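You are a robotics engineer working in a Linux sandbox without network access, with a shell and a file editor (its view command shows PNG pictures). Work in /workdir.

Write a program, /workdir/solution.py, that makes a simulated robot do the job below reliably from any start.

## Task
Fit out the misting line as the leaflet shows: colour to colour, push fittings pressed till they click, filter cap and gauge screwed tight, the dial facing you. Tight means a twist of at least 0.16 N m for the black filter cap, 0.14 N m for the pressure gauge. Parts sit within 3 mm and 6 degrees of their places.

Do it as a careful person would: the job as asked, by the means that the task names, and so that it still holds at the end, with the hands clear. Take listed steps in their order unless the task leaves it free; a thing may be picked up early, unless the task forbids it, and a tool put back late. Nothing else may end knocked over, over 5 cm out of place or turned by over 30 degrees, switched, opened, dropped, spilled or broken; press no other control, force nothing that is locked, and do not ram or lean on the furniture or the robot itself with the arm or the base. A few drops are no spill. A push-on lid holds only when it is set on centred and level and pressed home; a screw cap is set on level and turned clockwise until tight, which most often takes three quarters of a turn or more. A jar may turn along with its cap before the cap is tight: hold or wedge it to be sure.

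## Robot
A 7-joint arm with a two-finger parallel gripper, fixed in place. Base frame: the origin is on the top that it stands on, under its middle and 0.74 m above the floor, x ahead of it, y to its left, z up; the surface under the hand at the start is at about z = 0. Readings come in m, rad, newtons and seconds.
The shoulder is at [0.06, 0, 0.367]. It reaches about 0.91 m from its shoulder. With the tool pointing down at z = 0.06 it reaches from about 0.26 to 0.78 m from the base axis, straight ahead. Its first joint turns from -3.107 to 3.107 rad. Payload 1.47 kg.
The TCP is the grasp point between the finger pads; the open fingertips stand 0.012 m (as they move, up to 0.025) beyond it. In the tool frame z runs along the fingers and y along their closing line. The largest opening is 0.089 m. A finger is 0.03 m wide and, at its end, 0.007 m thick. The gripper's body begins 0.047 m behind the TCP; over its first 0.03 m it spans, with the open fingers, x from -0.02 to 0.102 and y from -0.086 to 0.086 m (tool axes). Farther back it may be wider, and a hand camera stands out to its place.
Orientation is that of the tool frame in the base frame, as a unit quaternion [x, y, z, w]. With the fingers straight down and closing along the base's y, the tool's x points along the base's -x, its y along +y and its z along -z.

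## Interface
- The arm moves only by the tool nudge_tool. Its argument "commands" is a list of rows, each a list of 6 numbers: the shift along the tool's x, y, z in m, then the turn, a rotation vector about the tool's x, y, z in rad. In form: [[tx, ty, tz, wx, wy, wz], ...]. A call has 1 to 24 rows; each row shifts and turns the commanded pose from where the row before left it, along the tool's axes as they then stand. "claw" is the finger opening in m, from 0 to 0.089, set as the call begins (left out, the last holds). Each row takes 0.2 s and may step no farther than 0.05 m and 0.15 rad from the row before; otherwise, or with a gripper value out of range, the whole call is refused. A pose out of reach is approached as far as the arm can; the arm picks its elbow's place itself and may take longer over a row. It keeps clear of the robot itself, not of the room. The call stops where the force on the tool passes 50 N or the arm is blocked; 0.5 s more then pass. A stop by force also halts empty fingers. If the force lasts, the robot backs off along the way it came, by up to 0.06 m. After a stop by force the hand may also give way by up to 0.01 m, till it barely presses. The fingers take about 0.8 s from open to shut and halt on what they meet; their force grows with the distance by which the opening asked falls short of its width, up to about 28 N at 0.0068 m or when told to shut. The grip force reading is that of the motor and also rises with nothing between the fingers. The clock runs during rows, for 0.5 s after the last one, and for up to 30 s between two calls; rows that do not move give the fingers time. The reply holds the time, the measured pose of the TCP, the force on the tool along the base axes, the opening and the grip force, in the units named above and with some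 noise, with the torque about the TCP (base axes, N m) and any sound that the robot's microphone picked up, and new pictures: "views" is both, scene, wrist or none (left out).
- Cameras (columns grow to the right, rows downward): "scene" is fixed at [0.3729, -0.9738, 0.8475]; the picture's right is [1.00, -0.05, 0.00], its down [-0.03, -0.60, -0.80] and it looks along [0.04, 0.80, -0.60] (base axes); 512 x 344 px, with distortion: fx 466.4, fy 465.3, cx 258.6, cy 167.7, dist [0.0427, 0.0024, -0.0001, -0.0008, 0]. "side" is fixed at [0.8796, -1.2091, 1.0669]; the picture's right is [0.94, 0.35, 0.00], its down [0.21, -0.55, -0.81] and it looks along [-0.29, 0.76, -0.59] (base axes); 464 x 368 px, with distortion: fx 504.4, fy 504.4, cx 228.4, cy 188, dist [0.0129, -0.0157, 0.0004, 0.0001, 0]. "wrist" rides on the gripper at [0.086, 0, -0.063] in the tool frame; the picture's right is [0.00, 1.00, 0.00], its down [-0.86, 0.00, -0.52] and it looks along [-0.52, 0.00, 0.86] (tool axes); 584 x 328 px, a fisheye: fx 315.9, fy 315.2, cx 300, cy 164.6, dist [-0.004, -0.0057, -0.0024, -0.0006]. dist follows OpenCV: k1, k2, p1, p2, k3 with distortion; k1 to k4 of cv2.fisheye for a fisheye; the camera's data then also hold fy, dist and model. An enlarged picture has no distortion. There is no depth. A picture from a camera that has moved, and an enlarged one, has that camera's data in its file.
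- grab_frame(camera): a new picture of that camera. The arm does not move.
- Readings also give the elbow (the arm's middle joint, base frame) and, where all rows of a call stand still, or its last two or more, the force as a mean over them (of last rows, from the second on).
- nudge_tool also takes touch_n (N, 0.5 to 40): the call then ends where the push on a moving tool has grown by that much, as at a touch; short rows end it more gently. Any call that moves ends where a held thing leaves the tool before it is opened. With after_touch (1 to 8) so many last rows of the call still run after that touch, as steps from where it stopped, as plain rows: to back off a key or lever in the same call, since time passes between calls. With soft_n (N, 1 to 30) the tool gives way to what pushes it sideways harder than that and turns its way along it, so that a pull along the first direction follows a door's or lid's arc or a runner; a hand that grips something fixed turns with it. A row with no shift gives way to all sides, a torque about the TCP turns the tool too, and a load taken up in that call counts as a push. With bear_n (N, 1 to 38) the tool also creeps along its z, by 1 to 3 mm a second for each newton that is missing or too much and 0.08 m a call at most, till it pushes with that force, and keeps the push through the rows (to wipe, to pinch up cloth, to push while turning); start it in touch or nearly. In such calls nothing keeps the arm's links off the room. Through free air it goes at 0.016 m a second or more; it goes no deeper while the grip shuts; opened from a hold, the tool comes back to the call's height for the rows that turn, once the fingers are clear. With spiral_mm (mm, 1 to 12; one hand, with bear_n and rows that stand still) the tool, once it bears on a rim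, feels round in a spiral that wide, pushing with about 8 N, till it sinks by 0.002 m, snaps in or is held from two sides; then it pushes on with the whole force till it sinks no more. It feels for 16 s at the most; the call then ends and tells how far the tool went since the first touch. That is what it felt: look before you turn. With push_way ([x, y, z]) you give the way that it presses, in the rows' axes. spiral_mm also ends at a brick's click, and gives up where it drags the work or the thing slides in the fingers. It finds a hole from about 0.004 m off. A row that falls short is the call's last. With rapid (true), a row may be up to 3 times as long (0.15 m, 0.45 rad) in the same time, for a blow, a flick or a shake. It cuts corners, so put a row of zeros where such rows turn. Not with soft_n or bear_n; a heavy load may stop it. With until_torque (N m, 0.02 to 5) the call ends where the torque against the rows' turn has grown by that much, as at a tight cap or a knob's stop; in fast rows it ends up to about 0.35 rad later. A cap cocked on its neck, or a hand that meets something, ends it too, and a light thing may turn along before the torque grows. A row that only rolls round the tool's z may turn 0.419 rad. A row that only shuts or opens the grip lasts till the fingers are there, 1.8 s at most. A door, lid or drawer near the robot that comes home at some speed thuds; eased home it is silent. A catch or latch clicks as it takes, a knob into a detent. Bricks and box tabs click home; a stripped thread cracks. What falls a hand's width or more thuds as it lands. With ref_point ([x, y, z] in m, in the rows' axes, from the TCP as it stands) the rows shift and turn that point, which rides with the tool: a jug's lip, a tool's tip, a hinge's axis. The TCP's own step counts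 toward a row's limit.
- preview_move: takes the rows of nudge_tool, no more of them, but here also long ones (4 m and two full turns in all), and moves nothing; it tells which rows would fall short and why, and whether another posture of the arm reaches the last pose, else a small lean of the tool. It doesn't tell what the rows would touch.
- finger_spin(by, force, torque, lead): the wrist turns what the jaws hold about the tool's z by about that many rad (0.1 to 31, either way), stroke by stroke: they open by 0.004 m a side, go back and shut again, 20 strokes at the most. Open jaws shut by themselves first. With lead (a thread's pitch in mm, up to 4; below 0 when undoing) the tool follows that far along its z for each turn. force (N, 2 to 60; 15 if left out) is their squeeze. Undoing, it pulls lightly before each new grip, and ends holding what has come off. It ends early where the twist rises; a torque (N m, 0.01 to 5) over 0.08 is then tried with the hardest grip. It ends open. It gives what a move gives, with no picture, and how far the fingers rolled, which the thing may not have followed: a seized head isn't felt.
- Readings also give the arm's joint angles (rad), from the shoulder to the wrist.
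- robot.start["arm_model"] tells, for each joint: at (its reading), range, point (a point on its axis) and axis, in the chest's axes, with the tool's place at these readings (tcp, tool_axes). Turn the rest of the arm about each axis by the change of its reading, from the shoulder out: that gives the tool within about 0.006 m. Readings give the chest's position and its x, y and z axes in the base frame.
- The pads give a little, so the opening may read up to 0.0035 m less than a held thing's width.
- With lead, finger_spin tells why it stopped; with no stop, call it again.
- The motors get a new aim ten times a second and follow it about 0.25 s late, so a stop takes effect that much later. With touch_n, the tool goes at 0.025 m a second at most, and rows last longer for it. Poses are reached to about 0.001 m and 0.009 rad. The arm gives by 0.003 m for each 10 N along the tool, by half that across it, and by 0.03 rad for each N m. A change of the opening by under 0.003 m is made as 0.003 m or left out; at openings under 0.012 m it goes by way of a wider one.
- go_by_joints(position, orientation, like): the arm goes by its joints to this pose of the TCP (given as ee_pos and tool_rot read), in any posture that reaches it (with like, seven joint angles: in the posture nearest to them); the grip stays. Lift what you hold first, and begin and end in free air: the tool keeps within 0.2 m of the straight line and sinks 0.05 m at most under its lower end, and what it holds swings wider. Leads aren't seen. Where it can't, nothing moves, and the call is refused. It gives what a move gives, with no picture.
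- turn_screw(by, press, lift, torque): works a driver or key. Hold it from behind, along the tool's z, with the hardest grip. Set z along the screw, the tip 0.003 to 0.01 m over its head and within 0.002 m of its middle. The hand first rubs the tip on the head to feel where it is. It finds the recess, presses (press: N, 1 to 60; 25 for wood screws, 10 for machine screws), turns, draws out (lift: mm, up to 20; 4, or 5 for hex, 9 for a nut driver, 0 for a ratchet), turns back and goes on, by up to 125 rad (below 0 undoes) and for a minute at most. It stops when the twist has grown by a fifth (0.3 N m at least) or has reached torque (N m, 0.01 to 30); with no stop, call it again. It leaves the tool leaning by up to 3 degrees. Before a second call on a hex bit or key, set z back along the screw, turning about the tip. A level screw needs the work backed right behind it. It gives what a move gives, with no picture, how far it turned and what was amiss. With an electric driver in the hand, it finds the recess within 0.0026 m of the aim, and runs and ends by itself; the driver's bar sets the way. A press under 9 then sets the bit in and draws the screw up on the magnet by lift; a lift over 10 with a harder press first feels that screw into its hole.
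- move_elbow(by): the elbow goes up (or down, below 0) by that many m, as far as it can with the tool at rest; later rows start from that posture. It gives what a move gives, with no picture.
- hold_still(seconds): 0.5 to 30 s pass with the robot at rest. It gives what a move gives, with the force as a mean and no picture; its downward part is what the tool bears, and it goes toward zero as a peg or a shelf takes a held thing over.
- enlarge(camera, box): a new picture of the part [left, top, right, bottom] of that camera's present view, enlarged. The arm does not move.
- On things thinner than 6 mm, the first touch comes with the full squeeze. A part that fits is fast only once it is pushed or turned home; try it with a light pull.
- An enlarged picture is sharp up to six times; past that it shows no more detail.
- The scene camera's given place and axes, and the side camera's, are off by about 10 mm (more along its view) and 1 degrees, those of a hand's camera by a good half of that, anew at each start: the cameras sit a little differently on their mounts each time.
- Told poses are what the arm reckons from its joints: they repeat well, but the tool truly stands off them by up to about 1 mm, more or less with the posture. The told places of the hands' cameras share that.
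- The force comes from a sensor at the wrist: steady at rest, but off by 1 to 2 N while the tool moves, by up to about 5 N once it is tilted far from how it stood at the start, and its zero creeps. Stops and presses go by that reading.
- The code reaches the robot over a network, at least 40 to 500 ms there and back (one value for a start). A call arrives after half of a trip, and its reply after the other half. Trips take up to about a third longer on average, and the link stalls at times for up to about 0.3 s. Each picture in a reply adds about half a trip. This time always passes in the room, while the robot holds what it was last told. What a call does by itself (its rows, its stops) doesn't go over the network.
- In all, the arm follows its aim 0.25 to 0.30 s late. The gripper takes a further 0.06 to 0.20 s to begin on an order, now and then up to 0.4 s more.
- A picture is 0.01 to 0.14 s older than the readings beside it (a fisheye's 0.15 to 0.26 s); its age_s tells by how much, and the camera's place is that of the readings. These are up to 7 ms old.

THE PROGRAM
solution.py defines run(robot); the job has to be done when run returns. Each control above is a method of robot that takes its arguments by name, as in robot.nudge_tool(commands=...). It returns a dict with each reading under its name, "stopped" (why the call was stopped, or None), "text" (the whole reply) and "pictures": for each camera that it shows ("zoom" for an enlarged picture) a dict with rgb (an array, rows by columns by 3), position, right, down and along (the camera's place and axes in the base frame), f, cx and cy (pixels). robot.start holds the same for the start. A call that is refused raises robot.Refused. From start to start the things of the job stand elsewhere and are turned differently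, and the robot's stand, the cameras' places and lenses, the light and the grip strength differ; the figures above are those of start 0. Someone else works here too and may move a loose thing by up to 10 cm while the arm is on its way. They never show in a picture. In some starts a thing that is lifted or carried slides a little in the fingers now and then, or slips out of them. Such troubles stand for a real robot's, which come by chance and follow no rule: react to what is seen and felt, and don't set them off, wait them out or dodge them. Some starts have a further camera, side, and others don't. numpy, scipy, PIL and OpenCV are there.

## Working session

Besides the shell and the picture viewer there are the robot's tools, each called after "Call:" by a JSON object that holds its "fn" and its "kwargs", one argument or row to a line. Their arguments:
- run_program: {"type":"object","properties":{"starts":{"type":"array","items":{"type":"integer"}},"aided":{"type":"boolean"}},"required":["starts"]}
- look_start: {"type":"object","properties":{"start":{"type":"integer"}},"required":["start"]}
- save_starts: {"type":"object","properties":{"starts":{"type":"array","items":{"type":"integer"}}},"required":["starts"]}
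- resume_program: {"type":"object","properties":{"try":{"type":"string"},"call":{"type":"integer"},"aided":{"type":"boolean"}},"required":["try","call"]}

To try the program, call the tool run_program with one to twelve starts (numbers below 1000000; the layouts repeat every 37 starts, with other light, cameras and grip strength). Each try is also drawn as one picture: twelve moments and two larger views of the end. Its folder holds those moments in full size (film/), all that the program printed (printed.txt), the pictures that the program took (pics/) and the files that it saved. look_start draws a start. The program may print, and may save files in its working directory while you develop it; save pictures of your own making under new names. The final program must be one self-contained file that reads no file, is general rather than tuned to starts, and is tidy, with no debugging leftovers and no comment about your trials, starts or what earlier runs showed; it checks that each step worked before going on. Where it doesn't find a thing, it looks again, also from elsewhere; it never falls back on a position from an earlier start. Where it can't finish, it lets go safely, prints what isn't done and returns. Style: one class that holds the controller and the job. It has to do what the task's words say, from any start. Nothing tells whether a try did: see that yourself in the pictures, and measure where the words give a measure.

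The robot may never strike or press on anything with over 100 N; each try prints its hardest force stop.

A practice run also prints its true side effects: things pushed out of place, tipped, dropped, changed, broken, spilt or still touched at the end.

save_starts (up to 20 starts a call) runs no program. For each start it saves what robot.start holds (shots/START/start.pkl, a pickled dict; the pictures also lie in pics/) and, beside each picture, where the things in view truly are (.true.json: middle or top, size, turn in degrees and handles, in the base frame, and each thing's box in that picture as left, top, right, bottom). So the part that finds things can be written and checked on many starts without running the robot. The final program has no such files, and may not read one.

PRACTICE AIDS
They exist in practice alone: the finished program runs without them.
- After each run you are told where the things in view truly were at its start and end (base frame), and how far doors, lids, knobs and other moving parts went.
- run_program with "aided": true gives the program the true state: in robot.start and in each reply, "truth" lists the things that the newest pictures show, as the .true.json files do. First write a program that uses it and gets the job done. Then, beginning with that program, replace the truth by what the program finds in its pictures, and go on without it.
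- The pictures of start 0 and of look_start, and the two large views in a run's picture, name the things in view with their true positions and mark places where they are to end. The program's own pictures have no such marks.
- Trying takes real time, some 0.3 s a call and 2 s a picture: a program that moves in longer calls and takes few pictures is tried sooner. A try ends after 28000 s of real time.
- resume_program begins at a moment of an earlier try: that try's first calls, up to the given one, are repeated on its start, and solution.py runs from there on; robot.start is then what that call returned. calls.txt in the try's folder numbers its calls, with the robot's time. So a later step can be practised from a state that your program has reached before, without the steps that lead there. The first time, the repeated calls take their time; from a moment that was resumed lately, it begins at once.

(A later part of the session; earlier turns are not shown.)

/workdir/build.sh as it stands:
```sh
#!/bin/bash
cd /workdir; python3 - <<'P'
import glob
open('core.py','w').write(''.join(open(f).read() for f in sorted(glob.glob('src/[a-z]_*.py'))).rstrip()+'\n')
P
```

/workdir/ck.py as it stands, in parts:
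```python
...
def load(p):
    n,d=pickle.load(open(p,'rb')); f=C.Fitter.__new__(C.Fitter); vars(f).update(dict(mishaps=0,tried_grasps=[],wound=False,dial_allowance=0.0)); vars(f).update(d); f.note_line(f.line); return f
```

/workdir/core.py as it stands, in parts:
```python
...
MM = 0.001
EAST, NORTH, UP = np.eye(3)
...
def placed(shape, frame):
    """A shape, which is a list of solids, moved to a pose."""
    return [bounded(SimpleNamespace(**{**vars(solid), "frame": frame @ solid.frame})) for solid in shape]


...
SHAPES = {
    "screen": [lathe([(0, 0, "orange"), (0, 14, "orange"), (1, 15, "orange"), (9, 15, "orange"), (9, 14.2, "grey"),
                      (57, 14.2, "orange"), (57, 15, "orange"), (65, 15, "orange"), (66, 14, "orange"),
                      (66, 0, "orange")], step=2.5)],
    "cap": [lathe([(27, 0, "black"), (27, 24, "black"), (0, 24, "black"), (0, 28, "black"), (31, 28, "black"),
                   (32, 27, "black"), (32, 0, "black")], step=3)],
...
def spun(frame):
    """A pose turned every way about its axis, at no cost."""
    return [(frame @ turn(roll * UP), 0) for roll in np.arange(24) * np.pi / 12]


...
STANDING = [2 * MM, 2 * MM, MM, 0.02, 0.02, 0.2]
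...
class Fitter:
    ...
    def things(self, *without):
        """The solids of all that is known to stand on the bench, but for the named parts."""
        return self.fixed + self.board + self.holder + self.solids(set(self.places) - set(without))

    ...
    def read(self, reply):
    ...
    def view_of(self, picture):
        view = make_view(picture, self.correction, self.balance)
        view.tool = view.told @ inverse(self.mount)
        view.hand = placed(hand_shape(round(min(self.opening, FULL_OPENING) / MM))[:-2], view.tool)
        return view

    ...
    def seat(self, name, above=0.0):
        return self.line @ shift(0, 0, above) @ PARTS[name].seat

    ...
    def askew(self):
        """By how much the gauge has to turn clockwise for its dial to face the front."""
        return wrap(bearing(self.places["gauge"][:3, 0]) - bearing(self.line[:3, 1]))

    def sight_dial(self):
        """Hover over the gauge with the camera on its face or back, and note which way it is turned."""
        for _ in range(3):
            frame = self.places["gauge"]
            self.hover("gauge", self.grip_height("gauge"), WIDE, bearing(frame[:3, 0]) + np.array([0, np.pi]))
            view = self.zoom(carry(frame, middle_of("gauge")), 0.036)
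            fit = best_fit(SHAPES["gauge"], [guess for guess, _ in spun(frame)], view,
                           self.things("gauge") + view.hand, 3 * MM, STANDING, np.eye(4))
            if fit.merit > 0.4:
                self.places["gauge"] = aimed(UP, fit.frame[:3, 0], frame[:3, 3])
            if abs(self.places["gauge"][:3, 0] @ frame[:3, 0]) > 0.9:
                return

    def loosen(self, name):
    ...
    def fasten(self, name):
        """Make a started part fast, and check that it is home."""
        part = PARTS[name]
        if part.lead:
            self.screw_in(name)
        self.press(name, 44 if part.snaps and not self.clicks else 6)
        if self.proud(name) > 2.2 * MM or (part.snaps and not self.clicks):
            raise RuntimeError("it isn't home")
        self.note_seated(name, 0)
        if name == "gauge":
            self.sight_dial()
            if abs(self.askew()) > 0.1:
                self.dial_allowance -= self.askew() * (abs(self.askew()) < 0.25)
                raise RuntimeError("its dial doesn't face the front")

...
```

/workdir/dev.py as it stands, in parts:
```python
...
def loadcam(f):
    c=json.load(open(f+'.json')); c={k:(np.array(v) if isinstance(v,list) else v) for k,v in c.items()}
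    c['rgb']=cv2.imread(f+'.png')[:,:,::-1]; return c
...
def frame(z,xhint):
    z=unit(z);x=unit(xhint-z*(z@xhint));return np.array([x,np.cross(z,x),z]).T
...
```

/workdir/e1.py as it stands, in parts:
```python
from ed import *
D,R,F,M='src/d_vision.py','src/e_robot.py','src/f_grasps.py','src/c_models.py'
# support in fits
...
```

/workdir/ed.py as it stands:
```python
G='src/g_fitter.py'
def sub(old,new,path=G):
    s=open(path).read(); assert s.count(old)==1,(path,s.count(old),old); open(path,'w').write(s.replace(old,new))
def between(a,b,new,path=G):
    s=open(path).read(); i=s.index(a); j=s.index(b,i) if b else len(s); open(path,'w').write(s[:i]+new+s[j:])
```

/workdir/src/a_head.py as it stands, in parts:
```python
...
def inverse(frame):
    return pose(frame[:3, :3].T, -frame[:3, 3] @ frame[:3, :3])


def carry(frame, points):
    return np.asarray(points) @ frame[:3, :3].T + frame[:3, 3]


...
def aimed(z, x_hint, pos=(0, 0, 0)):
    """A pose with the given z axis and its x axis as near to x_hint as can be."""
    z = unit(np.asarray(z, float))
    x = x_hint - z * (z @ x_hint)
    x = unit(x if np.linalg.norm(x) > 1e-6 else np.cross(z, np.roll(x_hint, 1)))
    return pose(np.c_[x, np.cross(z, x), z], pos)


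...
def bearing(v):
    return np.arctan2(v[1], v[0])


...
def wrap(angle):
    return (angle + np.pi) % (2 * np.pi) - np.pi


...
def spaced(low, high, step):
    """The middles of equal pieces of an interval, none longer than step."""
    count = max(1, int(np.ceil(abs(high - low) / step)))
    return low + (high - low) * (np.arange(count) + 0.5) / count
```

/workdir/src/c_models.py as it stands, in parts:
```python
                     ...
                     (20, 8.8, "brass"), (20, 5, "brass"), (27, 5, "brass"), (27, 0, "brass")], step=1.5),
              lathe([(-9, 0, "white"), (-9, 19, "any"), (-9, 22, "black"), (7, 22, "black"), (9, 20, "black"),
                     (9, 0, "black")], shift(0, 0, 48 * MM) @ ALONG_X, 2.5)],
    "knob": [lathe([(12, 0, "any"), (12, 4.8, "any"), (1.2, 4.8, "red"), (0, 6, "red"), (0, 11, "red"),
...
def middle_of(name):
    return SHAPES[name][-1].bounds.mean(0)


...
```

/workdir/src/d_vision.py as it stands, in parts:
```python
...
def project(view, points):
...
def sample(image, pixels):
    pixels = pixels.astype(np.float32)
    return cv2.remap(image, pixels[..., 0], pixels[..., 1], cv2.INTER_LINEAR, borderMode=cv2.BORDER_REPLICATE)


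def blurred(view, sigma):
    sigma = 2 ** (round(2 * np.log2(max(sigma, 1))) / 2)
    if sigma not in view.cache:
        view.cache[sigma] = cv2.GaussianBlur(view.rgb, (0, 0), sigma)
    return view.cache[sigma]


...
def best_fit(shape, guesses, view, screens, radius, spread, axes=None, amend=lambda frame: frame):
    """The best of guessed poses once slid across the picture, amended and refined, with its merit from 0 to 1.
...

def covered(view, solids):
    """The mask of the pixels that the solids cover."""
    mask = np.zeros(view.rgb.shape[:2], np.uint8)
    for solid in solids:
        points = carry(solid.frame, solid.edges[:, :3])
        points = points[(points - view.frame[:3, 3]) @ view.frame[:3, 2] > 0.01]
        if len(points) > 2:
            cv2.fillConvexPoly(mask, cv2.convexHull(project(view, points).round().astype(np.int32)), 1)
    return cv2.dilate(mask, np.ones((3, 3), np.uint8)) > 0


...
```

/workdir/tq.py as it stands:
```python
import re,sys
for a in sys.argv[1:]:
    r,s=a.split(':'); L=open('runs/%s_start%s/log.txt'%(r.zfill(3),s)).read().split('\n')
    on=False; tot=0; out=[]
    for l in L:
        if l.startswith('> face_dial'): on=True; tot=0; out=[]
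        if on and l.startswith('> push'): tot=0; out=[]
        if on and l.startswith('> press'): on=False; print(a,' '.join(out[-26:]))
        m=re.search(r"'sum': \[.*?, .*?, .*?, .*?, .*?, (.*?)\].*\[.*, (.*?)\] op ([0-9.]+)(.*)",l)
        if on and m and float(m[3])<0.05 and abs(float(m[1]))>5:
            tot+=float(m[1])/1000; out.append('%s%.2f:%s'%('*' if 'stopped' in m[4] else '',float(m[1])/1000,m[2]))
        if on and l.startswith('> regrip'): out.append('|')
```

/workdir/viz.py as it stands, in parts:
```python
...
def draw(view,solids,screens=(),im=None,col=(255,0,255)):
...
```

View /workdir/v/a.png

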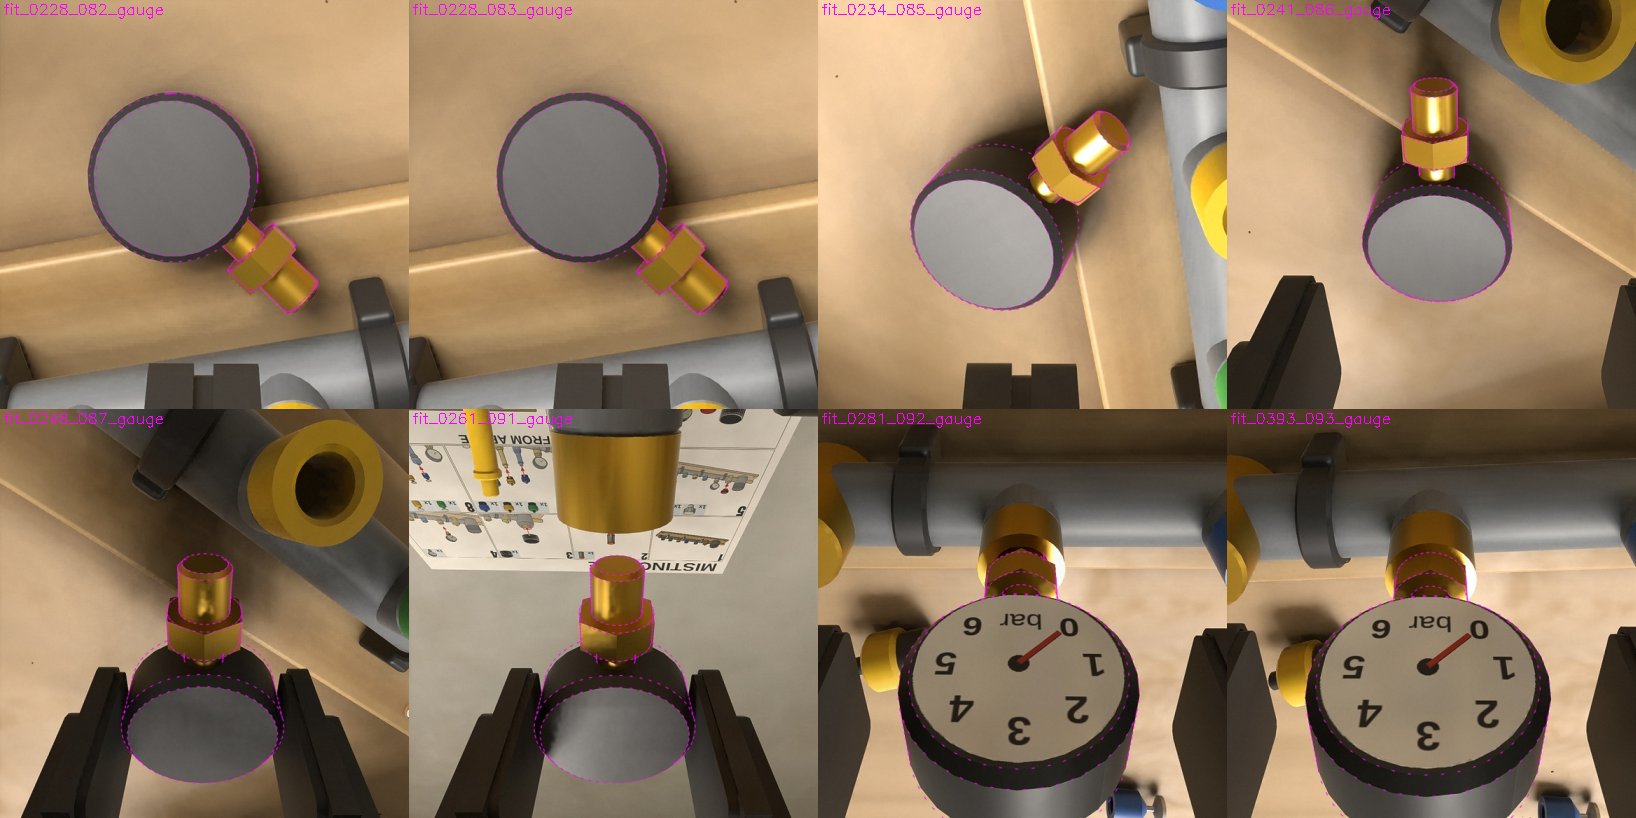

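```bash
cd /workdir && cat t21.py dev.py; ls runs/028_start34/pics | sed -n '95,104p'; grep -n -A8 '^> sight_dial' runs/028_start34/log.txt | grep -v '^.*route' | cut -c1-120 | head -30
```

```text
import sys,time,cv2; from ck import *; from core import *; from dev import loadcam; from viz import draw; import tr
f=load('runs/025_start7/ck_gauge.pkl'); T=tr.truth(7)['pressure gauge']; c=np.array(T['centre']); print(T)
ims=[]
for n in (60,84,92,98,103,297,304,312):
    v=f.view_of(loadcam('runs/025_start7/pics/%03d_zoom'%n)); t=time.time()
    fit=f.resting_fit('gauge',v,project(v,c+[0.005,0.006,0]),0.025)
    print(n,'%.2f'%fit.merit,(centre_of('gauge',fit.frame)-c)*1000,fit.frame[:3,2],fit.frame[:3,0],'%.1fs'%(time.time()-t))
    ims.append(cv2.resize(draw(v,placed(SHAPES['gauge'],fit.frame),f.things('gauge')+v.hand),(330,330)))
cv2.imwrite('v/a.png',np.vstack([np.hstack(ims[:4]),np.hstack(ims[4:])]))
import numpy as np, cv2, json, pickle
from scipy.spatial.transform import Rotation as Ro
np.set_printoptions(precision=4,suppress=True,linewidth=160)
Z=np.array([0,0,1.])
def unit(v): v=np.asarray(v,float); return v/np.linalg.norm(v)
def rv(v): return Ro.from_rotvec(v).as_matrix()
def loadcam(f):
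    c=json.load(open(f+'.json')); c={k:(np.array(v) if isinstance(v,list) else v) for k,v in c.items()}
    c['rgb']=cv2.imread(f+'.png')[:,:,::-1]; return c
def camR(c): return np.array([c['right'],c['down'],c['along']]).T
def proj(c,X):
    X=np.atleast_2d(X); p=(X-c['position'])@camR(c); x=p[:,:2]/p[:,2:]
    if c.get('model')=='fisheye':
        r=np.linalg.norm(x,axis=1,keepdims=True)+1e-12;t=np.arctan(r);k=c['dist'];x=x/r*t*(1+k[0]*t**2+k[1]*t**4+k[2]*t**6+k[3]*t**8)
    elif c.get('model')=='radial':
        r2=(x**2).sum(1,keepdims=True);k=c['dist'];x=x*(1+k[0]*r2+k[1]*r2**2)
    return x*[c['f'],c.get('fy',c['f'])]+[c['cx'],c['cy']]
def ray(c,uv):
    uv=np.atleast_2d(np.asarray(uv,float));x=(uv-[c['cx'],c['cy']])/[c['f'],c.get('fy',c['f'])]
    if c.get('model')=='fisheye':
        r=np.linalg.norm(x,axis=1,keepdims=True)+1e-12;t=r.copy();k=c['dist']
        for _ in range(6): t=r/(1+k[0]*t**2+k[1]*t**4+k[2]*t**6+k[3]*t**8)
        x=x/r*np.tan(t)
    elif c.get('model')=='radial':
        x0=x.copy();k=c['dist']
        for _ in range(6): r2=(x**2).sum(1,keepdims=True);x=x0/(1+k[0]*r2+k[1]*r2**2)
    d=np.c_[x,np.ones(len(x))]@camR(c).T
    return d/np.linalg.norm(d,axis=1,keepdims=True)
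def onz(c,uv,z):
    d=ray(c,uv);return c['position']+d*((z-c['position'][2])/d[:,2:])
def tri(obs):
    A=np.zeros((3,3));b=np.zeros(3)
    for c,uv in obs:
        d=ray(c,uv)[0];M=np.eye(3)-np.outer(d,d);A+=M;b+=M@c['position']
    return np.linalg.solve(A,b)
def down(yaw):
    "tool down, camera side (tool x) toward yaw"
    x=np.array([np.cos(yaw),np.sin(yaw),0]);z=-Z;return np.array([x,np.cross(z,x),z]).T
def frame(z,xhint):
    z=unit(z);x=unit(xhint-z*(z@xhint));return np.array([x,np.cross(z,x),z]).T
class B:
    def __init__(s,robot):
        s.r=robot; s.last=robot.start; s.upd(robot.start)
    def upd(s,r):
        if 'ee_pos' in r:
            s.last=r; s.p=np.array(r['ee_pos']); s.R=Ro.from_quat(r['tool_rot']).as_matrix()
        return r
    def show(s,tag=''):
        r=s.last; print(tag,'t',r['clock'],'p',r['ee_pos'],'F',r['wrist_force'],'T',r['ft_torque'],'op',r['opening'],'g',r['gripper_force'],'stop',r['stopped'],{k:v for k,v in r.items() if k not in('stopped','text','clock','ee_pos','tool_rot','wrist_force','ft_torque','opening','gripper_force','joint angles','elbow',"joints allow a turn about the tool's z of",'chest position','chest axes','truth','pictures','arm_model')})
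    def rows(s,p,R,step=0.04,turn=0.14,n=None):
        w=Ro.from_matrix(s.R.T@R).as_rotvec();d=np.asarray(p)-s.p
        n=n or int(max(1,np.ceil(np.linalg.norm(d)/step),np.ceil(np.linalg.norm(w)/turn)))
        return [list((s.R@rv(w*i/n)).T@d/n)+list(w/n) for i in range(n)]
    def go(s,p,R=None,step=0.04,still=0,**k):
        R=s.R if R is None else R
        rows=s.rows(p,R,step)+[[0]*6]*still
        for i in range(0,len(rows),24):
            r=s.upd(s.r.nudge_tool(commands=[[float(v) for v in x] for x in rows[i:i+24]],**k))
            if r['stopped']: break
        return r
    def grip(s,w,**k): return s.upd(s.r.nudge_tool(commands=[[0]*6],claw=w,**k))
    def joints(s,p,R,like=None):
        k={} if like is None else dict(like=[float(v) for v in like])
        return s.upd(s.r.go_by_joints(position=[float(v) for v in p],orientation=[float(v) for v in Ro.from_matrix(R).as_quat()],**k))
    def wcam(s):
        c=dict(s.r.start['pictures']['wrist']) if 'wrist' in s.r.start.get('pictures',{}) else dict(f=315.9,fy=315.2,cx=300,cy=164.6,dist=[-0.004,-0.0057,-0.0024,-0.0006],model='fisheye')
        c['position']=s.p+s.R@[0.0852,0,-0.063];c['right']=s.R@[0,1,0];c['down']=s.R@[-.8556,0,-.5177];c['along']=s.R@[-.5177,0,.8556];return c
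    def zoom(s,X,half,cam='wrist'):
        c=s.wcam() if cam=='wrist' else s.cams[cam]
        u=proj(c,X)[0];h=half*c['f']/np.linalg.norm(X-c['position'])
        W,H=(584,328) if cam=='wrist' else c['rgb'].shape[1::-1]
        box=[max(0,u[0]-h),max(0,u[1]-h),min(W,u[0]+h),min(H,u[1]+h)]
        return s.r.enlarge(camera=cam,box=[int(round(v)) for v in box])['pictures']['zoom']
    def viewpose(s,X,dist,az,tilt,off=0.15):
        "camera at dist from X, standing toward azimuth az, tilt from the vertical; X is off rad above the picture's middle"
        e=np.array([np.cos(az)*np.sin(tilt),np.sin(az)*np.sin(tilt),np.cos(tilt)])
        R=down(az)@rv([0,-(tilt+off-0.544),0])
        return X+dist*e-R@[0.0852,0,-0.063],R

PT=np.array([[.06,0,.367],[.06,0,.367],[.06,0,.66],[.1125,0,.66],[.035,0,1.0025],[.035,0,1.0025],[-.041,0,1.0995],[-.041,0,1.2493]])
AX=np.array([[0,0,1.],[0,1,0],[0,0,1],[0,1,0],[0,0,1],[0,1,0],[0,0,1]])
LIM=np.array([[-3.05433, 3.05433], [-2.02458, 2.05949], [-3.05433, 3.05433], [-0.05236, 3.15905], [-3.05433, 3.05433], [-1.65806, 3.10669], [-3.05433, 3.05433]])
def fk(q):
    q=np.atleast_2d(q);n=len(q);R=np.tile(np.eye(3),(n,1,1));p=np.tile(PT[0],(n,1));P=[];A=[]
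    for j in range(7):
        P.append(p);A.append(R@AX[j]);R=R@Ro.from_rotvec(q[:,j:j+1]*AX[j]).as_matrix();p=p+R@(PT[j+1]-PT[j])
    return p,R*[-1,-1,1],np.stack(P,1),np.stack(A,1)
def ik(p,R,q,it=60,pull=0.1):
    q=np.array(q,float);mid=np.array([0,0,0,1.6,0,1.2,0]);w=np.array([.1,.1,1,0,.3,0,.1])
    for i in range(it):
        t,Q,P,A=fk(q);e=np.c_[p-t,0.3*Ro.from_matrix(R@Q.transpose(0,2,1)).as_rotvec()]
        J=np.concatenate([np.cross(A,t[:,None]-P),0.3*A],2).transpose(0,2,1)
        g=(pull*w*(mid-q)+np.maximum(LIM[:,0]+.35-q,0)*.5-np.maximum(q-LIM[:,1]+.35,0)*.5)*(i<it-8)
        e2=e-(J@g[...,None])[...,0]
        d=g+(J.transpose(0,2,1)@np.linalg.solve(J@J.transpose(0,2,1)+1e-4*np.eye(6),e2[...,None]))[...,0]
        q=np.clip(q+d*np.minimum(1,.5/np.abs(d).max(1,keepdims=True).clip(1e-9)),LIM[:,0]+.05,LIM[:,1]-.05)
    return q,np.linalg.norm(e,axis=1)
def best_q(p,R,q0=None):
    a=np.arctan2(p[1],p[0]-.06)
    S=np.array([[a-q3*.7,0,q3,1.8,q5,1.2,q7] for q3 in(-.8,0,.8) for q5 in (-1.2,0,1.2) for q7 in(-2,0,2)])
    q,e=ik(p,R,S);el=fk(q)[2][:,3,2]
    c=(e>1e-3)*100-5*el+(np.maximum(LIM[:,0]+.35-q,0)+np.maximum(q-LIM[:,1]+.35,0)).sum(1)*5+.3*abs(q[:,2])+.2*abs(q[:,4])
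    if q0 is not None: c=c+.05*abs(q-q0).sum(1)
    i=c.argmin();return q[i] if e[i]<1e-3 else None
def jgo(s,p,R):
    q=best_q(p,R,np.array(s.last['joint angles']))
    if q is None: print('no ik',p); return False
    try: s.joints(p,R,q)
    except s.r.Refused as e: print('refused',e,q); return False
    print('jgo',q,np.array(s.last['joint angles'])-q,s.p-p,s.last['clock']); return True
B.jgo=jgo
1092_zoom.json
1092_zoom.png
1094_zoom.json
1094_zoom.png
1096_zoom.json
1096_zoom.png
1098_zoom.json
1098_zoom.png
111_zoom.json
111_zoom.png
601:> sight_dial
602-> hover gauge 0.067 0.064
603-> travel
604-  #274 t494 nudge {'sum': [-120.0, -1.3, 0.7, 0.0, 0.0, 0.0]} [422.3 192.1 268.5] F [-0.2, 1.5, 0.5] [0.14, 0.05, -0
606-  #275 t496 go_by {'q': [0.682, -0.108, 0.154, 2.206, -0.559, 1.639, 0.131], 'dq': 0.03} [360.  132.3 346.8] F [0.0,
607-  #276 t498 go_by {'q': [0.574, -0.014, 0.063, 2.311, -0.279, 1.148, 0.679], 'dq': 0.02} [380.5 171.5 239. ] F [0.4,
608-  #277 t499 go_by {'q': [0.466, 0.072, -0.028, 2.424, 0.007, 0.648, 1.225], 'dq': 0.01} [436.8 177.6 181.7] F [0.1, 
609-  #278 t500 nudge {'sum': [-0.1, 0.0, 20.1, 0.0, 0.0, 0.0]} [436.2 178.2 161.6] F [0.3, 0.5, 0.6] [-0.08, 0.04, 0.01
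--
758:> sight_dial
759-> hover gauge 0.063 0.064
760-> travel
761-  #385 t704 nudge {'sum': [-0.0, -0.1, -20.0, 0.0, 0.0, 0.0]} [436.3 176.9 187.4] F [0.3, 0.5, -0.1] [-0.07, 0.03, 0
763-  #386 t706 go_by {'q': [0.684, 0.068, -0.244, 2.429, 0.024, 0.646, 1.723], 'dq': 0.1} [436.2 176.9 182. ] F [0.2, 0
764-  #387 t707 go_by {'q': [0.48, 0.08, -0.038, 2.428, 0.0, 0.632, 1.278], 'dq': 0.02} [437.3 178.3 177.6] F [0.3, 0.9,
765-  #388 t708 nudge {'sum': [-0.1, 0.9, 20.0, 0.0, 0.0, 0.0]} [435.1 177.2 157.1] F [-0.2, 0.5, 0.1] [-0.08, -0.05, 0.
766-< travel 4.5s (robot 4.4s)
```

```bash
cd /workdir && cat > e2.py <<'E'
from ed import *
D='src/d_vision.py'
sub('''def covered(view, solids):''','''def dial_marks(view, frame):
    """The share of fine dark marks on the side of the gauge that is turned to the camera; its back has none."""
    side, grid = np.sign(carry(inverse(frame), view.frame[:3, 3])[0]), spaced(-14, 14, 0.3)
    points = np.stack(np.meshgrid(9 * side, grid, grid), -1)[:, 0]
    face = sample(blurred(view, 1), project(view, carry(frame, points * MM + middle_of("gauge")))).sum(2)
    dark = face < 0.65 * cv2.morphologyEx(face, cv2.MORPH_CLOSE, np.ones((11, 11))) - 10
    return dark[np.hypot(points[..., 1], points[..., 2]) < 16].mean()


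def covered(view, solids):''',D)
E
python3 e2.py && ./build.sh && cat > t23.py <<'E'
import sys,re,glob,cv2,os; from ck import *; from core import *; from dev import loadcam; from viz import draw
ims=[]
for d in sorted(glob.glob('runs/02[68]_start*')):
    if not os.path.exists(d+'/ck_gauge.pkl'): continue
    f=load(d+'/ck_gauge.pkl'); f.opening=0.064; ref=0; on=False
    for l in open(d+'/log.txt'):
        ref+='REFUSED' in l
        if l.startswith('> sight_dial'): on=True
        m=re.match(r'\s+#(\d+) enlarge',l)
        if on and m:
            on=False; v=f.view_of(loadcam(d+'/pics/%03d_zoom'%(int(m[1])+ref)))
            fit=best_fit(SHAPES['gauge'],[g for g,_ in spun(f.seat('gauge',0.002))],v,f.things('gauge')+v.hand,3*MM,STANDING,np.eye(4))
            side=np.sign(carry(inverse(fit.frame), v.frame[:3, 3])[0])
            print(d,m[1],'%.2f'%fit.merit,'model dial' if side<0 else 'model back','marks %.3f'%dial_marks(v,fit.frame),'askew %.1f'%np.degrees(wrap(bearing(fit.frame[:3,0])-bearing(f.line[:3,1]))))
            ims.append(cv2.resize(draw(v,placed(SHAPES['gauge'],fit.frame),f.things('gauge')+v.hand),(260,260)))
while len(ims)%6: ims.append(ims[0]*0)
cv2.imwrite('v/a.png',np.vstack([np.hstack(ims[i:i+6]) for i in range(0,len(ims),6)]))
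E
python3 t23.py
```

```text
Traceback (most recent call last):
  File "/workdir/t23.py", line 11, in <module>
    on=False; v=f.view_of(loadcam(d+'/pics/%03d_zoom'%(int(m[1])+ref)))
                          ~~~~~~~^^^^^^^^^^^^^^^^^^^^^^^^^^^^^^^^^^^^^
  File "/workdir/dev.py", line 8, in loadcam
    c=json.load(open(f+'.json')); c={k:(np.array(v) if isinstance(v,list) else v) for k,v in c.items()}
                ~~~~^^^^^^^^^^^
FileNotFoundError: [Errno 2] No such file or directory: 'runs/026_start4/pics/320_zoom.json'
```

View /workdir/v/a.png

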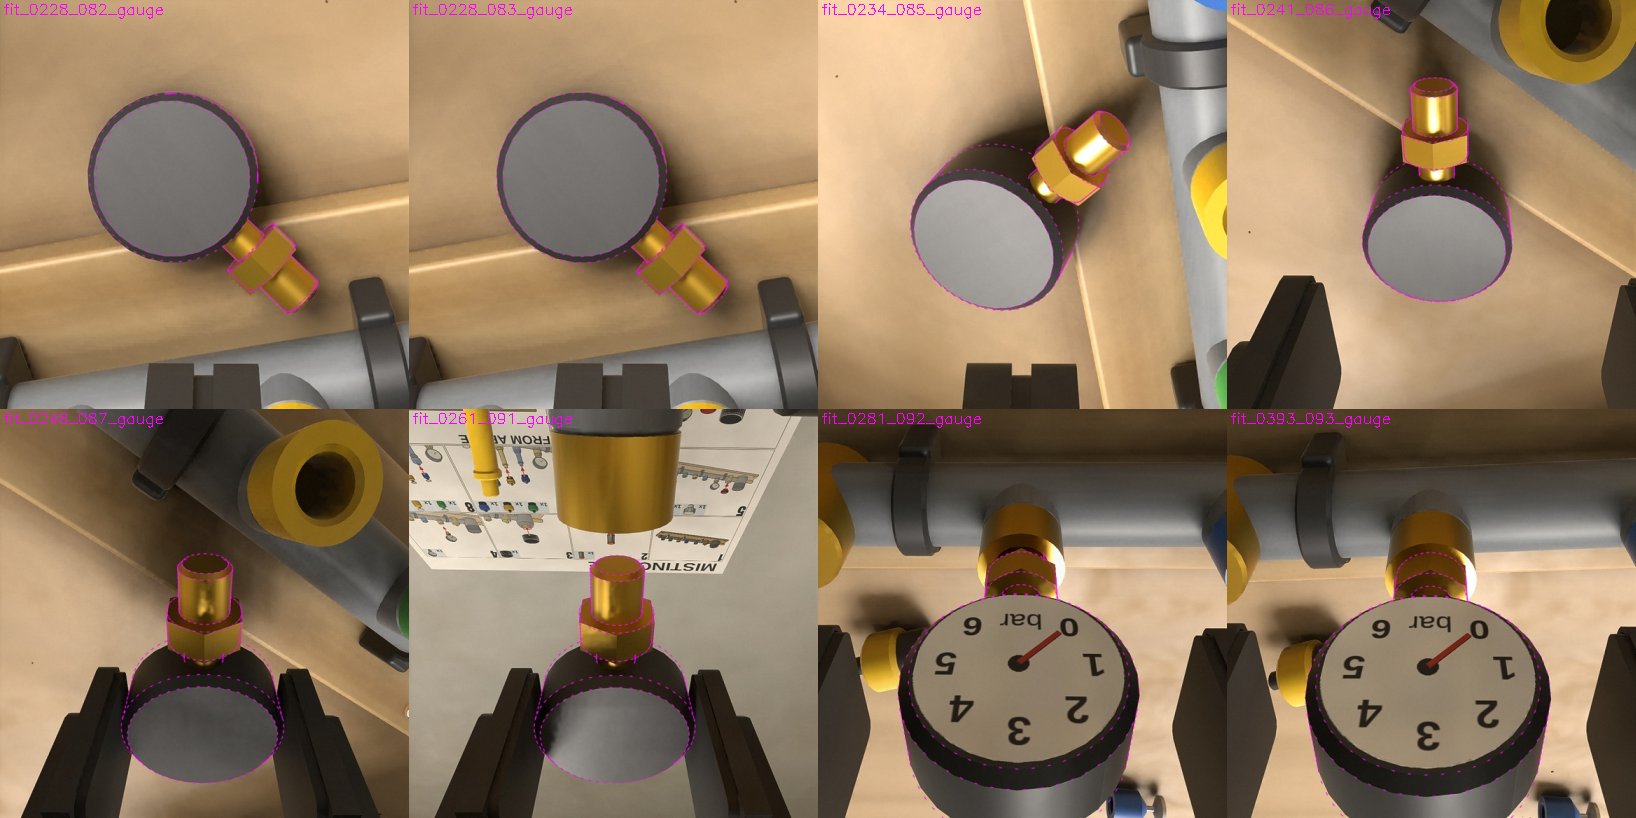

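```bash
cd /workdir && ls runs/028_start34/pics/*.png | wc -l; grep -c -E 'enlarge|grab_frame' runs/028_start34/log.txt; ls runs/028_start34/pics/*.png | sed 's/.*\///; s/_.*//' | sort -n | tr '\n' ' ' | cut -c1-900; sed -i "s|            on=False; v=f.view_of|            on=False\n            if not os.path.exists(d+'/pics/%03d_zoom.json'%(int(m[1])+ref)): print('missing',d,m[1],ref); continue\n            v=f.view_of|" t23.py; python3 t23.py
```

```text
160
157
000 000 000 008 012 016 021 026 029 033 038 043 049 054 058 059 060 061 063 064 065 067 068 070 071 077 078 079 081 082 090 091 099 106 108 111 113 151 152 160 165 167 170 172 268 274 281 282 289 297 299 301 303 324 443 448 449 450 451 452 456 461 467 468 474 479 481 483 485 542 543 551 558 568 575 581 582 589 601 603 605 607 634 663 664 670 675 677 680 682 724 725 732 738 740 742 744 790 791 798 804 806 809 811 850 851 859 868 870 872 874 917 918 923 931 933 935 937 987 988 993 1002 1015 1016 1017 1024 1035 1037 1039 1041 1079 1080 1085 1092 1094 1096 1098 1127 1161 1167 1173 1174 1181 1188 1198 1199 1205 1212 1215 1217 1219 1245 1274 1275 1280 1290 1292 1294 1296 1318 
missing runs/026_start4 318 2
missing runs/026_start4 402 2
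missing runs/026_start8 348 0
missing runs/026_start8 432 0
missing runs/026_start9 364 2
missing runs/026_start9 451 2
missing runs/026_start9 458 2
missing runs/026_start9 571 2
missing runs/026_start9 579 2
missing runs/026_start9 692 2
missing runs/028_start20 277 1
missing runs/028_start20 375 1
missing runs/028_start34 281 0
missing runs/028_start34 393 0
missing runs/028_start7 344 2
missing runs/028_start7 445 2
missing runs/028_start8 324 4
missing runs/028_start8 422 4Traceback (most recent call last):
  File "/workdir/t23.py", line 19, in <module>
    cv2.imwrite('v/a.png',np.vstack([np.hstack(ims[i:i+6]) for i in range(0,len(ims),6)]))
                          ~~~~~~~~~^^^^^^^^^^^^^^^^^^^^^^^^^^^^^^^^^^^^^^^^^^^^^^^^^^^^^^
    return _nx.concatenate(arrs, 0, dtype=dtype, casting=casting)
           ~~~~~~~~~~~~~~~^^^^^^^^^^^^^^^^^^^^^^^^^^^^^^^^^^^^^^^
ValueError: need at least one array to concatenate
```

```bash
cd /workdir && cat >> dev.py <<'E'
def picmap(d):
    "log call number -> picture path"
    import glob,re
    P=sorted((int(p.split('/')[-1].split('_')[0]),p[:-5]) for p in glob.glob(d+'/pics/*.json')); P=[p for n,p in P if n>0]
    N=[int(m[1]) for l in open(d+'/log.txt') for m in [re.match(r'\s+#(\d+) (enlarge|grab_frame)',l)] if m]
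    return dict(zip(N,P))
E
python3 - <<'E'
s=open('/workdir/t23.py').read()
s=s.replace("import loadcam","import loadcam,picmap").replace("ref=0; on=False","ref=0; on=False; PM=picmap(d)")
s=s.replace("            if not os.path.exists(d+'/pics/%03d_zoom.json'%(int(m[1])+ref)): print('missing',d,m[1],ref); continue\n","").replace("loadcam(d+'/pics/%03d_zoom'%(int(m[1])+ref))","loadcam(PM[int(m[1])])")
open('/workdir/t23.py','w').write(s)
E
python3 t23.py; sed -n '118,128p' runs/028_start34/calls.txt | cut -c1-200
```

```text
runs/026_start4 318 0.69 model back marks 0.000 askew -45.4
runs/026_start4 402 0.63 model back marks 0.000 askew 3.7
runs/026_start8 348 0.70 model back marks 0.000 askew -44.1
runs/026_start8 432 0.81 model dial marks 0.000 askew -86.2
runs/026_start9 364 0.76 model back marks 0.000 askew -30.4
runs/026_start9 451 0.66 model back marks 0.000 askew -17.7
runs/026_start9 458 0.66 model back marks 0.000 askew -17.7
runs/026_start9 571 0.58 model back marks 0.000 askew 10.9
runs/026_start9 579 0.58 model back marks 0.000 askew 10.9
runs/026_start9 692 0.57 model back marks 0.000 askew 5.7
runs/028_start20 277 0.54 model back marks 0.000 askew -30.3
runs/028_start20 375 0.71 model dial marks 0.123 askew 0.2
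runs/028_start34 281 0.68 model back marks 0.133 askew -0.4
runs/028_start34 393 0.67 model back marks 0.134 askew -3.0
runs/028_start7 344 0.69 model dial marks 0.134 askew -149.9
runs/028_start7 445 0.62 model back marks 0.000 askew 0.2
runs/028_start8 324 0.71 model back marks 0.000 askew -45.2
runs/028_start8 422 0.64 model back marks 0.000 askew 0.3
118 202.8 s nudge_tool
119 206.0 s nudge_tool
120 207.5 s nudge_tool
121 209.3 s go_by_joints
122 211.2 s nudge_tool
123 211.5 s grab_frame
124 212.0 s enlarge
125 214.1 s nudge_tool
126 216.3 s nudge_tool
127 217.6 s nudge_tool
128 218.8 s nudge_tool
```

View /workdir/v/a.png

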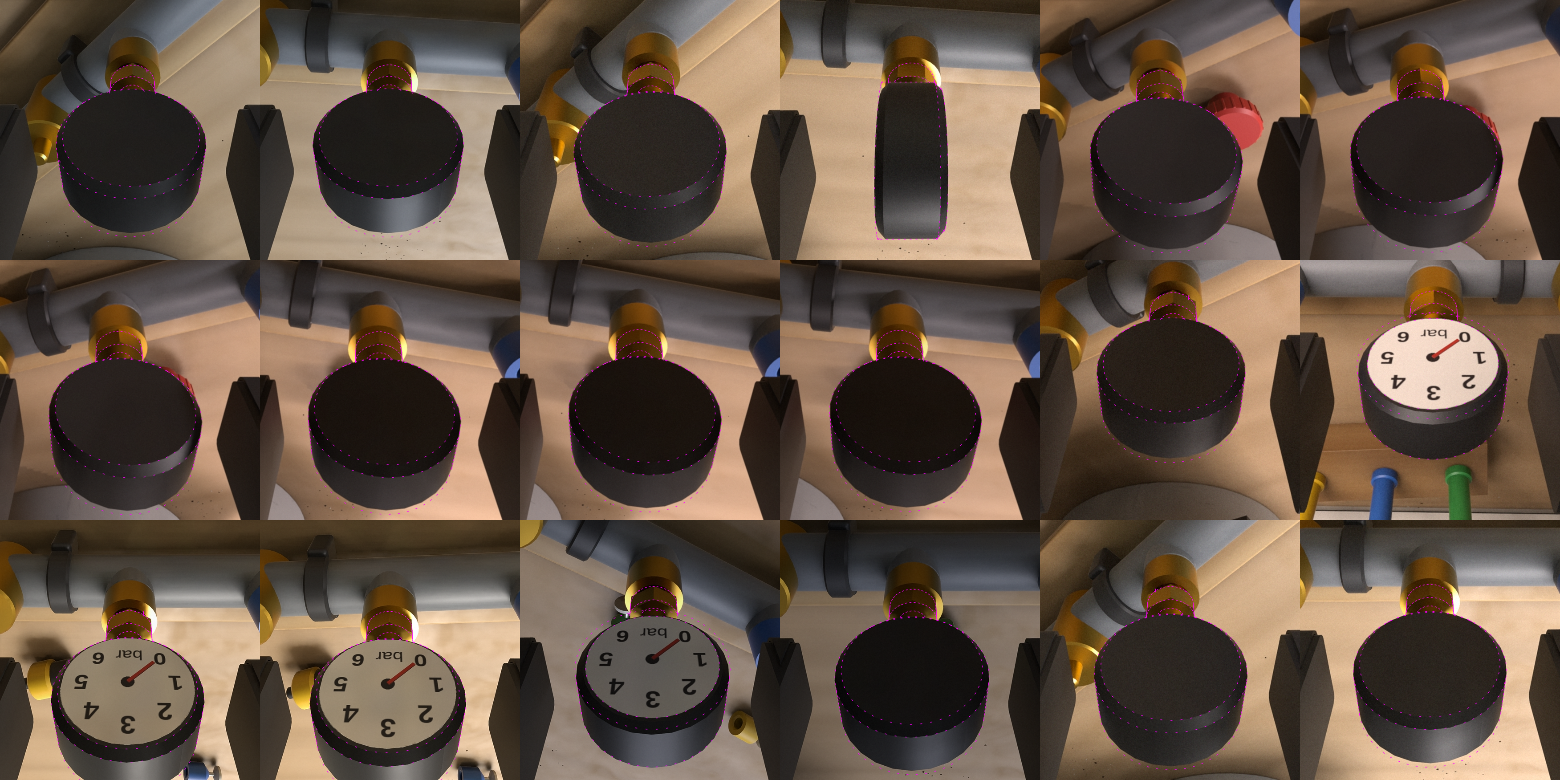

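```bash
cd /workdir && cat > e3.py <<'E'
from ed import *
M='src/c_models.py'
sub('''(-9, 19, "any"), (-9, 22, "black"), (7, 22, "black"), (9, 20, "black"),
                     (9, 0, "black")]''','''(-9, 19.7, "black"), (-7, 22, "black"), (7, 22, "black"), (9, 20, "black"),
                     (9, 0, "black")]''',M)
sub('''            if fit.merit > 0.4:
                self.places["gauge"] = aimed(UP, fit.frame[:3, 0], frame[:3, 3])
            if abs(self.places["gauge"][:3, 0] @ frame[:3, 0]) > 0.9:
                return
''','''            found = fit.frame if fit.merit > 0.4 else frame
            back = found[:3, 0] * np.sign(found[:3, 0] @ self.tool[:3, 0])
            self.places["gauge"] = aimed(UP, -back if dial_marks(view, found) > 0.04 else back, frame[:3, 3])
            if abs(back @ frame[:3, 0]) > 0.9:
                return
''')
sub("if abs(self.askew()) > 0.1:","if abs(self.askew()) > 0.08:")
E
python3 e3.py && ./build.sh && python3 t23.py | cut -c6-; python3 tq.py 028:34 028:20 2>&1 | tail -8; python3 lv.py 28 8 '! pick the grip has failed' -16; python3 lv.py 28 20 "! set_in it doesn't go in" -36
```

```text
026_start4 318 0.75 model back marks 0.000 askew -45.4
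026_start4 402 0.67 model back marks 0.000 askew 3.7
026_start8 348 0.74 model back marks 0.000 askew -44.1
026_start8 432 0.84 model back marks 0.000 askew 93.8
026_start9 364 0.81 model back marks 0.000 askew -30.4
026_start9 451 0.71 model back marks 0.000 askew -17.7
026_start9 458 0.70 model back marks 0.000 askew -17.6
026_start9 571 0.63 model back marks 0.000 askew 11.0
026_start9 579 0.62 model back marks 0.000 askew 10.9
026_start9 692 0.61 model back marks 0.000 askew 5.7
028_start20 277 0.58 model back marks 0.000 askew -30.3
028_start20 375 0.79 model dial marks 0.124 askew 0.1
028_start34 281 0.68 model back marks 0.134 askew -0.5
028_start34 393 0.69 model back marks 0.134 askew -3.0
028_start7 344 0.71 model dial marks 0.134 askew -149.9
028_start7 445 0.66 model back marks 0.000 askew 0.2
028_start8 324 0.75 model back marks 0.000 askew -45.3
028_start8 422 0.68 model back marks 0.000 askew 0.3
028:34 | 2.00:0.0 1.15:0.03 | 2.00:0.02 1.14:0.03 | 2.00:0.02 1.14:0.04 | 2.00:0.01 *1.15:-0.11 0.04:0.14 0.04:0.16 0.04:0.16 0.04:0.18 0.04:0.2 0.04:0.23 0.01:0.26 0.01:0.23 0.01:0.26 0.01:0.23 0.01:0.26 0.01:0.25 0.01:0.24 0.01:0.51
028:20 2.00:0.01 1.13:0.02 | 2.00:0.01 1.13:0.02 | 2.00:0.02 1.13:0.02 | *2.00:-0.14 0.04:0.13 0.04:0.14 0.04:0.16 0.04:0.2 0.01:0.2 0.01:0.22 0.01:0.21 0.01:0.22 0.01:0.23 0.01:0.24 0.01:0.23 0.01:0.23 0.01:0.24 0.01:0.23 0.01:0.24 0.01:0.73
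CHECKPOINT bung 479
> fit bung
> fetch bung
> pick bung
#480 n {claw: 0.03,[still]} [306.3 93.4 127.6] F [0.91,0.94,-0.11] op36.7
#481 n {[0,0,-60]} [306.7 93.6 188.1] F [0.3,0.9,-0.2] op36.7
#482 J [352.3 353.1 188. ] F [0.7,0.6,-0.2] op36.7
#483 n {[0.7,-0.4,100]} [351.6 354.3 87.9] F [0.6,0.9,0.2] op36.7
fit bung m0.85 s0.94 [352.1 354.2 -0.1] [0.00 0.00 1.  ]
#486 n {t6,[0.3,0.6,20]} [352. 354.4 67.3] F [0.6,0.6,0.1] op36.7
#487 n {t6,[0,0.3,29.4]} [352.6 354.2 38.2] F [0.4,0.2,-0.1] op36.7
#488 n {t6,[-0.1,-0.2,0.2]} [352.6 354.3 38.3] F [0.4,0.2,-0.1] op36.7
#489 n {t6,[-0.2,-0.2,0.2]} [352.6 354.3 38.3] F [0.6,0.2,0.1] op36.7
#490 n {claw: 0.0,[still]} [351.8 354.  38.5] F [0.49,0.16,0.09] op 0.0
#491 n {claw: 0.03,[still]} [351.8 354.  38.5] F [0.51,0.16,0.09] op36.7
! pick the grip has failed
#1082 n {t5,[-3.1,-2.7,24.7]} [ 272.4 -358.1 226.8] F [0.5,1.2,-0.4] op18.
fit green nozzle m0.90 s0.92 [ 282.3 -341.1 211.6] [-0.00 0.00 1.  ]
#1084 n {t5,[-7.4,-0.1,0.6]} [ 272.8 -357.1 219.1] F [0.6,1.6,-0.3] op18.
fit green nozzle m0.87 s0.92 [ 282.5 -340.5 204.2] [-0.00 0.00 1.  ]
#1086 n {t5,[-3.7,0.1,-0.4]} [ 272.2 -357.9 215.5] F [0.8,1.4,-0.2] op18.
#1087 n {t5,[-3.2,0.2,0.5]} [ 273. -357.2 212.2] F [0.8,1.3,-0.1] op18.
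#1088 n {t5,[-2.3,-0.2,-0.5]} [ 272.2 -358.  210.1] F [0.7,1.5,-0.3] op18.
> push 7 0.01
#1089 n {[still]} [ 272.2 -358.  210.1] F [0.68,1.52,-0.3] op18.
#1090 n {t2,[-13.7,0,0]} [ 272.3 -358.1 206.6] F [0.7,1.4,0.7] op18. STOP
#1091 n {[-1,0,0]} [ 272.4 -358.1 206.4] F [0.61,1.43,2.4] op18.
#1092 n {[-1,0,0]} [ 272.7 -358.1 206.1] F [0.28,1.71,4.92] op18.
#1093 n {[-1,-0.1,0]} [ 273.1 -358.1 206.4] F [0.21,1.85,4.99] op18.
#1094 n {[-1,-0.1,0]} [ 273. -357.6 206. ] F [0.79,1.49,6.76] op18.
#1095 n {[2,0,0]} [ 273.2 -357.6 206. ] F [0.68,1.53,3.14] op18.
#1096 n {bear_n: 9,spiral_mm: 2,[still]} [ 272.8 -358.4 204.8] F [0.65,2.87,7.45] op18. {the tool went since the first touch: [-0.00,-0.00,-0.00]}
> push 19 0.00
#1097 n {[still]} [ 272.8 -358.4 204.8] F [1.9,4.77,7.11] op18.
#1098 n {t2,[-4.7,0,0]} [ 272.9 -358.4 205.7] F [1.3,3.7,3.3] op18. STOP
#1099 n {[-1,0,-0.2]} [ 272. -359.5 206.8] F [1.52,3.01,7.35] op18.
#1100 n {[-1,0.1,-0.3]} [ 272.5 -359.7 206.6] F [0.8,2.89,9.27] op18.
#1101 n {[-1,0,-0.3]} [ 272.2 -359.9 206.4] F [1.54,3.22,11.63] op18.
#1102 n {[-1,0.1,-0.2]} [ 272.6 -360.1 206.4] F [-0.09,4.65,14.37] op18.
#1103 n {[-1,-0.3,-0.2]} [ 272.5 -360.  206.2] F [0.26,4.44,16.31] op18.
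#1104 n {[-1,-0.2,-0.2]} [ 272.2 -360.6 205.1] F [0.3,3.73,16.78] op18.
#1105 n {[-1,-0.1,-0.3]} [ 272.1 -360.8 204.5] F [0.33,3.97,17.52] op18.
#1106 n {[-1,-0.1,-0.2]} [ 271.8 -360.7 204.4] F [1.23,3.73,18.27] op18.
#1107 n {[-1,0,-0.2]} [ 272.1 -361.  204. ] F [0.18,4.4,20.68] op18.
#1108 n {[-1,-0.2,-0.2]} [ 271.8 -361.  203.6] F [0.78,3.64,22.53] op18.
#1109 n {[-1,-0.1,-0.3]} [ 271.8 -361.  203.4] F [0.96,3.6,23.18] op18.
#1110 n {[-1,0,-0.2]} [ 271.8 -361.1 203.1] F [0.62,3.59,25.58] op18.
#1111 n {[-1,-0.1,-0.3]} [ 271.8 -361.4 202.5] F [0.94,4.28,27.3] op18.
#1112 n {[5.7,-0.1,0]} [ 271.3 -361.3 202.7] F [3.11,4.24,13.73] op18.
fit green nozzle m0.74 s0.74 [ 281.9 -342.3 188. ] [-0.09 -0.18 0.97]
#1114 n {[24,0,0.4]} [ 268.8 -361.5 221.6] F [0.8,1.2,-0.6] op18.
! set_in it doesnt go in
```

```bash
cd /workdir && python3 lv.py 28 8 '! pick the grip has failed' 26; python3 lv.py 28 34 '! pick it is not where' -9;  python3 lv.py 28 7 '> fit knob' 400 | grep -E '^(fit knob|>|!)' | head -40 | tr '\n' ';'; cat runs/028_start*/log.txt | awk '/^> inspect/{p=1;next} /^[>!]/{p=0} p&&/fit /{print $(NF>9?0:0)}' | grep -o 'm0\.[0-9]* s[01]\.[0-9]*' | sort -k2 | head -20 | tr '\n' ';'
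```

```text
! pick the grip has failed
! fetch the grip has failed
> search
> look_at 0.35
#492 n {[-0.3,-0.5,-140]} [352.1 354.4 178.9] F [0.8,0.9,-0.5] op36.7
#493 J [340.5 347.5 220.1] F [0.3,0.5,-0.1] op36.7
#494 J [344.7 313.6 252.8] F [-0.5,0.4,1.4] op36.7
#495 n {[0,-0.2,0.2]} [344.9 313.8 252.7] F [-0.1,0.4,1.3] op36.7
> identify
fit bung m0.00 s0.00 [687.8 42.5 11. ] [0.97 0.20 0.  ]
> look_at 0.5
#498 J [325.6 279.4 333.4] F [-0.5,0.7,1.2] op36.7
#499 J [279.9 180.5 402.6] F [-0.1,1.2,0.4] op36.7
#500 n {[-0.2,0.1,0.1]} [280. 180.8 402.4] F [-0.2,1.2,0.0] op36.7
> identify
fit bung m0.82 s0.70 [263.6 278.3 11. ] [ 0.74 0.66 -0.00]
> fetch bung
> examine bung
> look_at 0.24 0.45
#503 J [294.6 245.4 284.5] F [0.2,1.0,-0.4] op36.7
#504 J [252.3 301.8 176.9] F [0.6,1.0,-0.1] op36.7
#505 n {[-2.3,-0.1,19.8]} [252.6 300.9 157.2] F [0.6,1.1,-0.2] op36.7
fit bung m0.83 s0.87 [263.7 279.3 11.1] [ 0.74 0.66 -0.00]
> look_at 0.24 0.45
#507 n {[1.9,0,-19.9]} [252.7 300.7 177.1] F [0.5,0.6,-0.6] op36.7
#508 J [264.9 303.1 176.9] F [0.9,0.8,-0.4] op36.7
#397 n {[-0.5,0,99.7]} [574.6 181.3 83.1] F [0.1,0.9,-0.1] op51.3
fit knob m0.00 s0.00 [575. 180.9 -0. ] [-0.00 0.00 1.  ]
fit knob m0.00 s0.00 [566. 176.4 18.2] [0.97 0.20 0.  ]
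fit yellow nozzle m0.55 s0.61 [409.5 47.5  9.3] [-0.30 0.95 -0.00]
fit yellow nozzle m0.45 s0.41 [413.  48.8 10.3] [-0.27 0.95 0.08]
> identify
fit knob m0.86 s0.77 [650.2 211.5  0.1] [0. 0. 1.]
fit knob m0.94 s0.92 [650.1 211.6  0.1] [ 0.00 -0.   1.  ]
! pick it is not where it was
> fit knob;> fetch knob;> pick knob;fit knob m0.90 s0.94 [388.7 274.7 -0. ] [0.  0.00 1.  ];! pick it has slipped out of the fingers;! fetch it has slipped out of the fingers;> search;> look_at 0.35;> identify;fit knob m0.80 s0.67 [420.4 226.7 25. ] [ 0.00 -0.00 -1.  ];> fetch knob;> examine knob;> look_at 0.24 0.45;fit knob m0.90 s0.85 [419.9 225.9 24.9] [ 0.00 -0.00 -1.  ];> look_at 0.24 0.45;fit knob m0.91 s0.86 [419.6 226.3 24.9] [ 0.00 -0.00 -1.  ];> layovers knob;> pick knob;fit knob m0.92 s0.85 [419.6 225.7 25.1] [ 0.00 -0.00 -1.  ];fit knob m0.95 s0.95 [419. 225.7 53.7] [ 0.00 -0.01 -1.  ];> put_down;fit knob m0.92 s0.91 [ 438.4 -244.2  80.7] [-0.31 -0.95  0.  ];> fetch knob;> examine knob;> look_at 0.24 0.45;fit knob m0.21 s0.13 [ 451.4 -241.5  27.8] [-0.18 -0.98 0.  ];fit knob m0.47 s0.34 [ 447.9 -272.  18.2] [0.50 0.86 0.  ];> look_at 0.24 0.45;fit knob m0.21 s0.10 [ 452.8 -246.7  27.8] [-0.41 -0.91 -0.  ];fit knob m0.52 s0.33 [ 441.9 -253.8  9.7] [ 0.87 -0.06 0.47];> pick knob;fit knob m0.47 s0.30 [ 446.9 -256.4  9.6] [0.84 0.25 0.47];fit knob m0.94 s0.91 [ 462.5 -238.2  9.7] [-0.19 -0.86 0.45];fit knob m0.98 s0.97 [ 462.2 -238.2  9.7] [-0.19 -0.87 0.44];! pick it is not where it was;! fetch it is not where it was;> fetch knob;> examine knob;> look_at 0.24 0.45;fit knob m0.96 s0.94 [ 461.8 -238.5  9.7] [-0.19 -0.87 0.44];m0.48 s0.50;m0.50 s0.56;m0.64 s0.61;m0.64 s0.61;m0.57 s0.62;m0.57 s0.63;m0.58 s0.63;m0.59 s0.64;m0.75 s0.69;m0.64 s0.71;m0.74 s0.73;m0.77 s0.73;m0.79 s0.73;m0.74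 s0.74;m0.69 s0.75;m0.73 s0.75;m0.76 s0.75;m0.62 s0.76;m0.70 s0.76;m0.72 s0.76;
```

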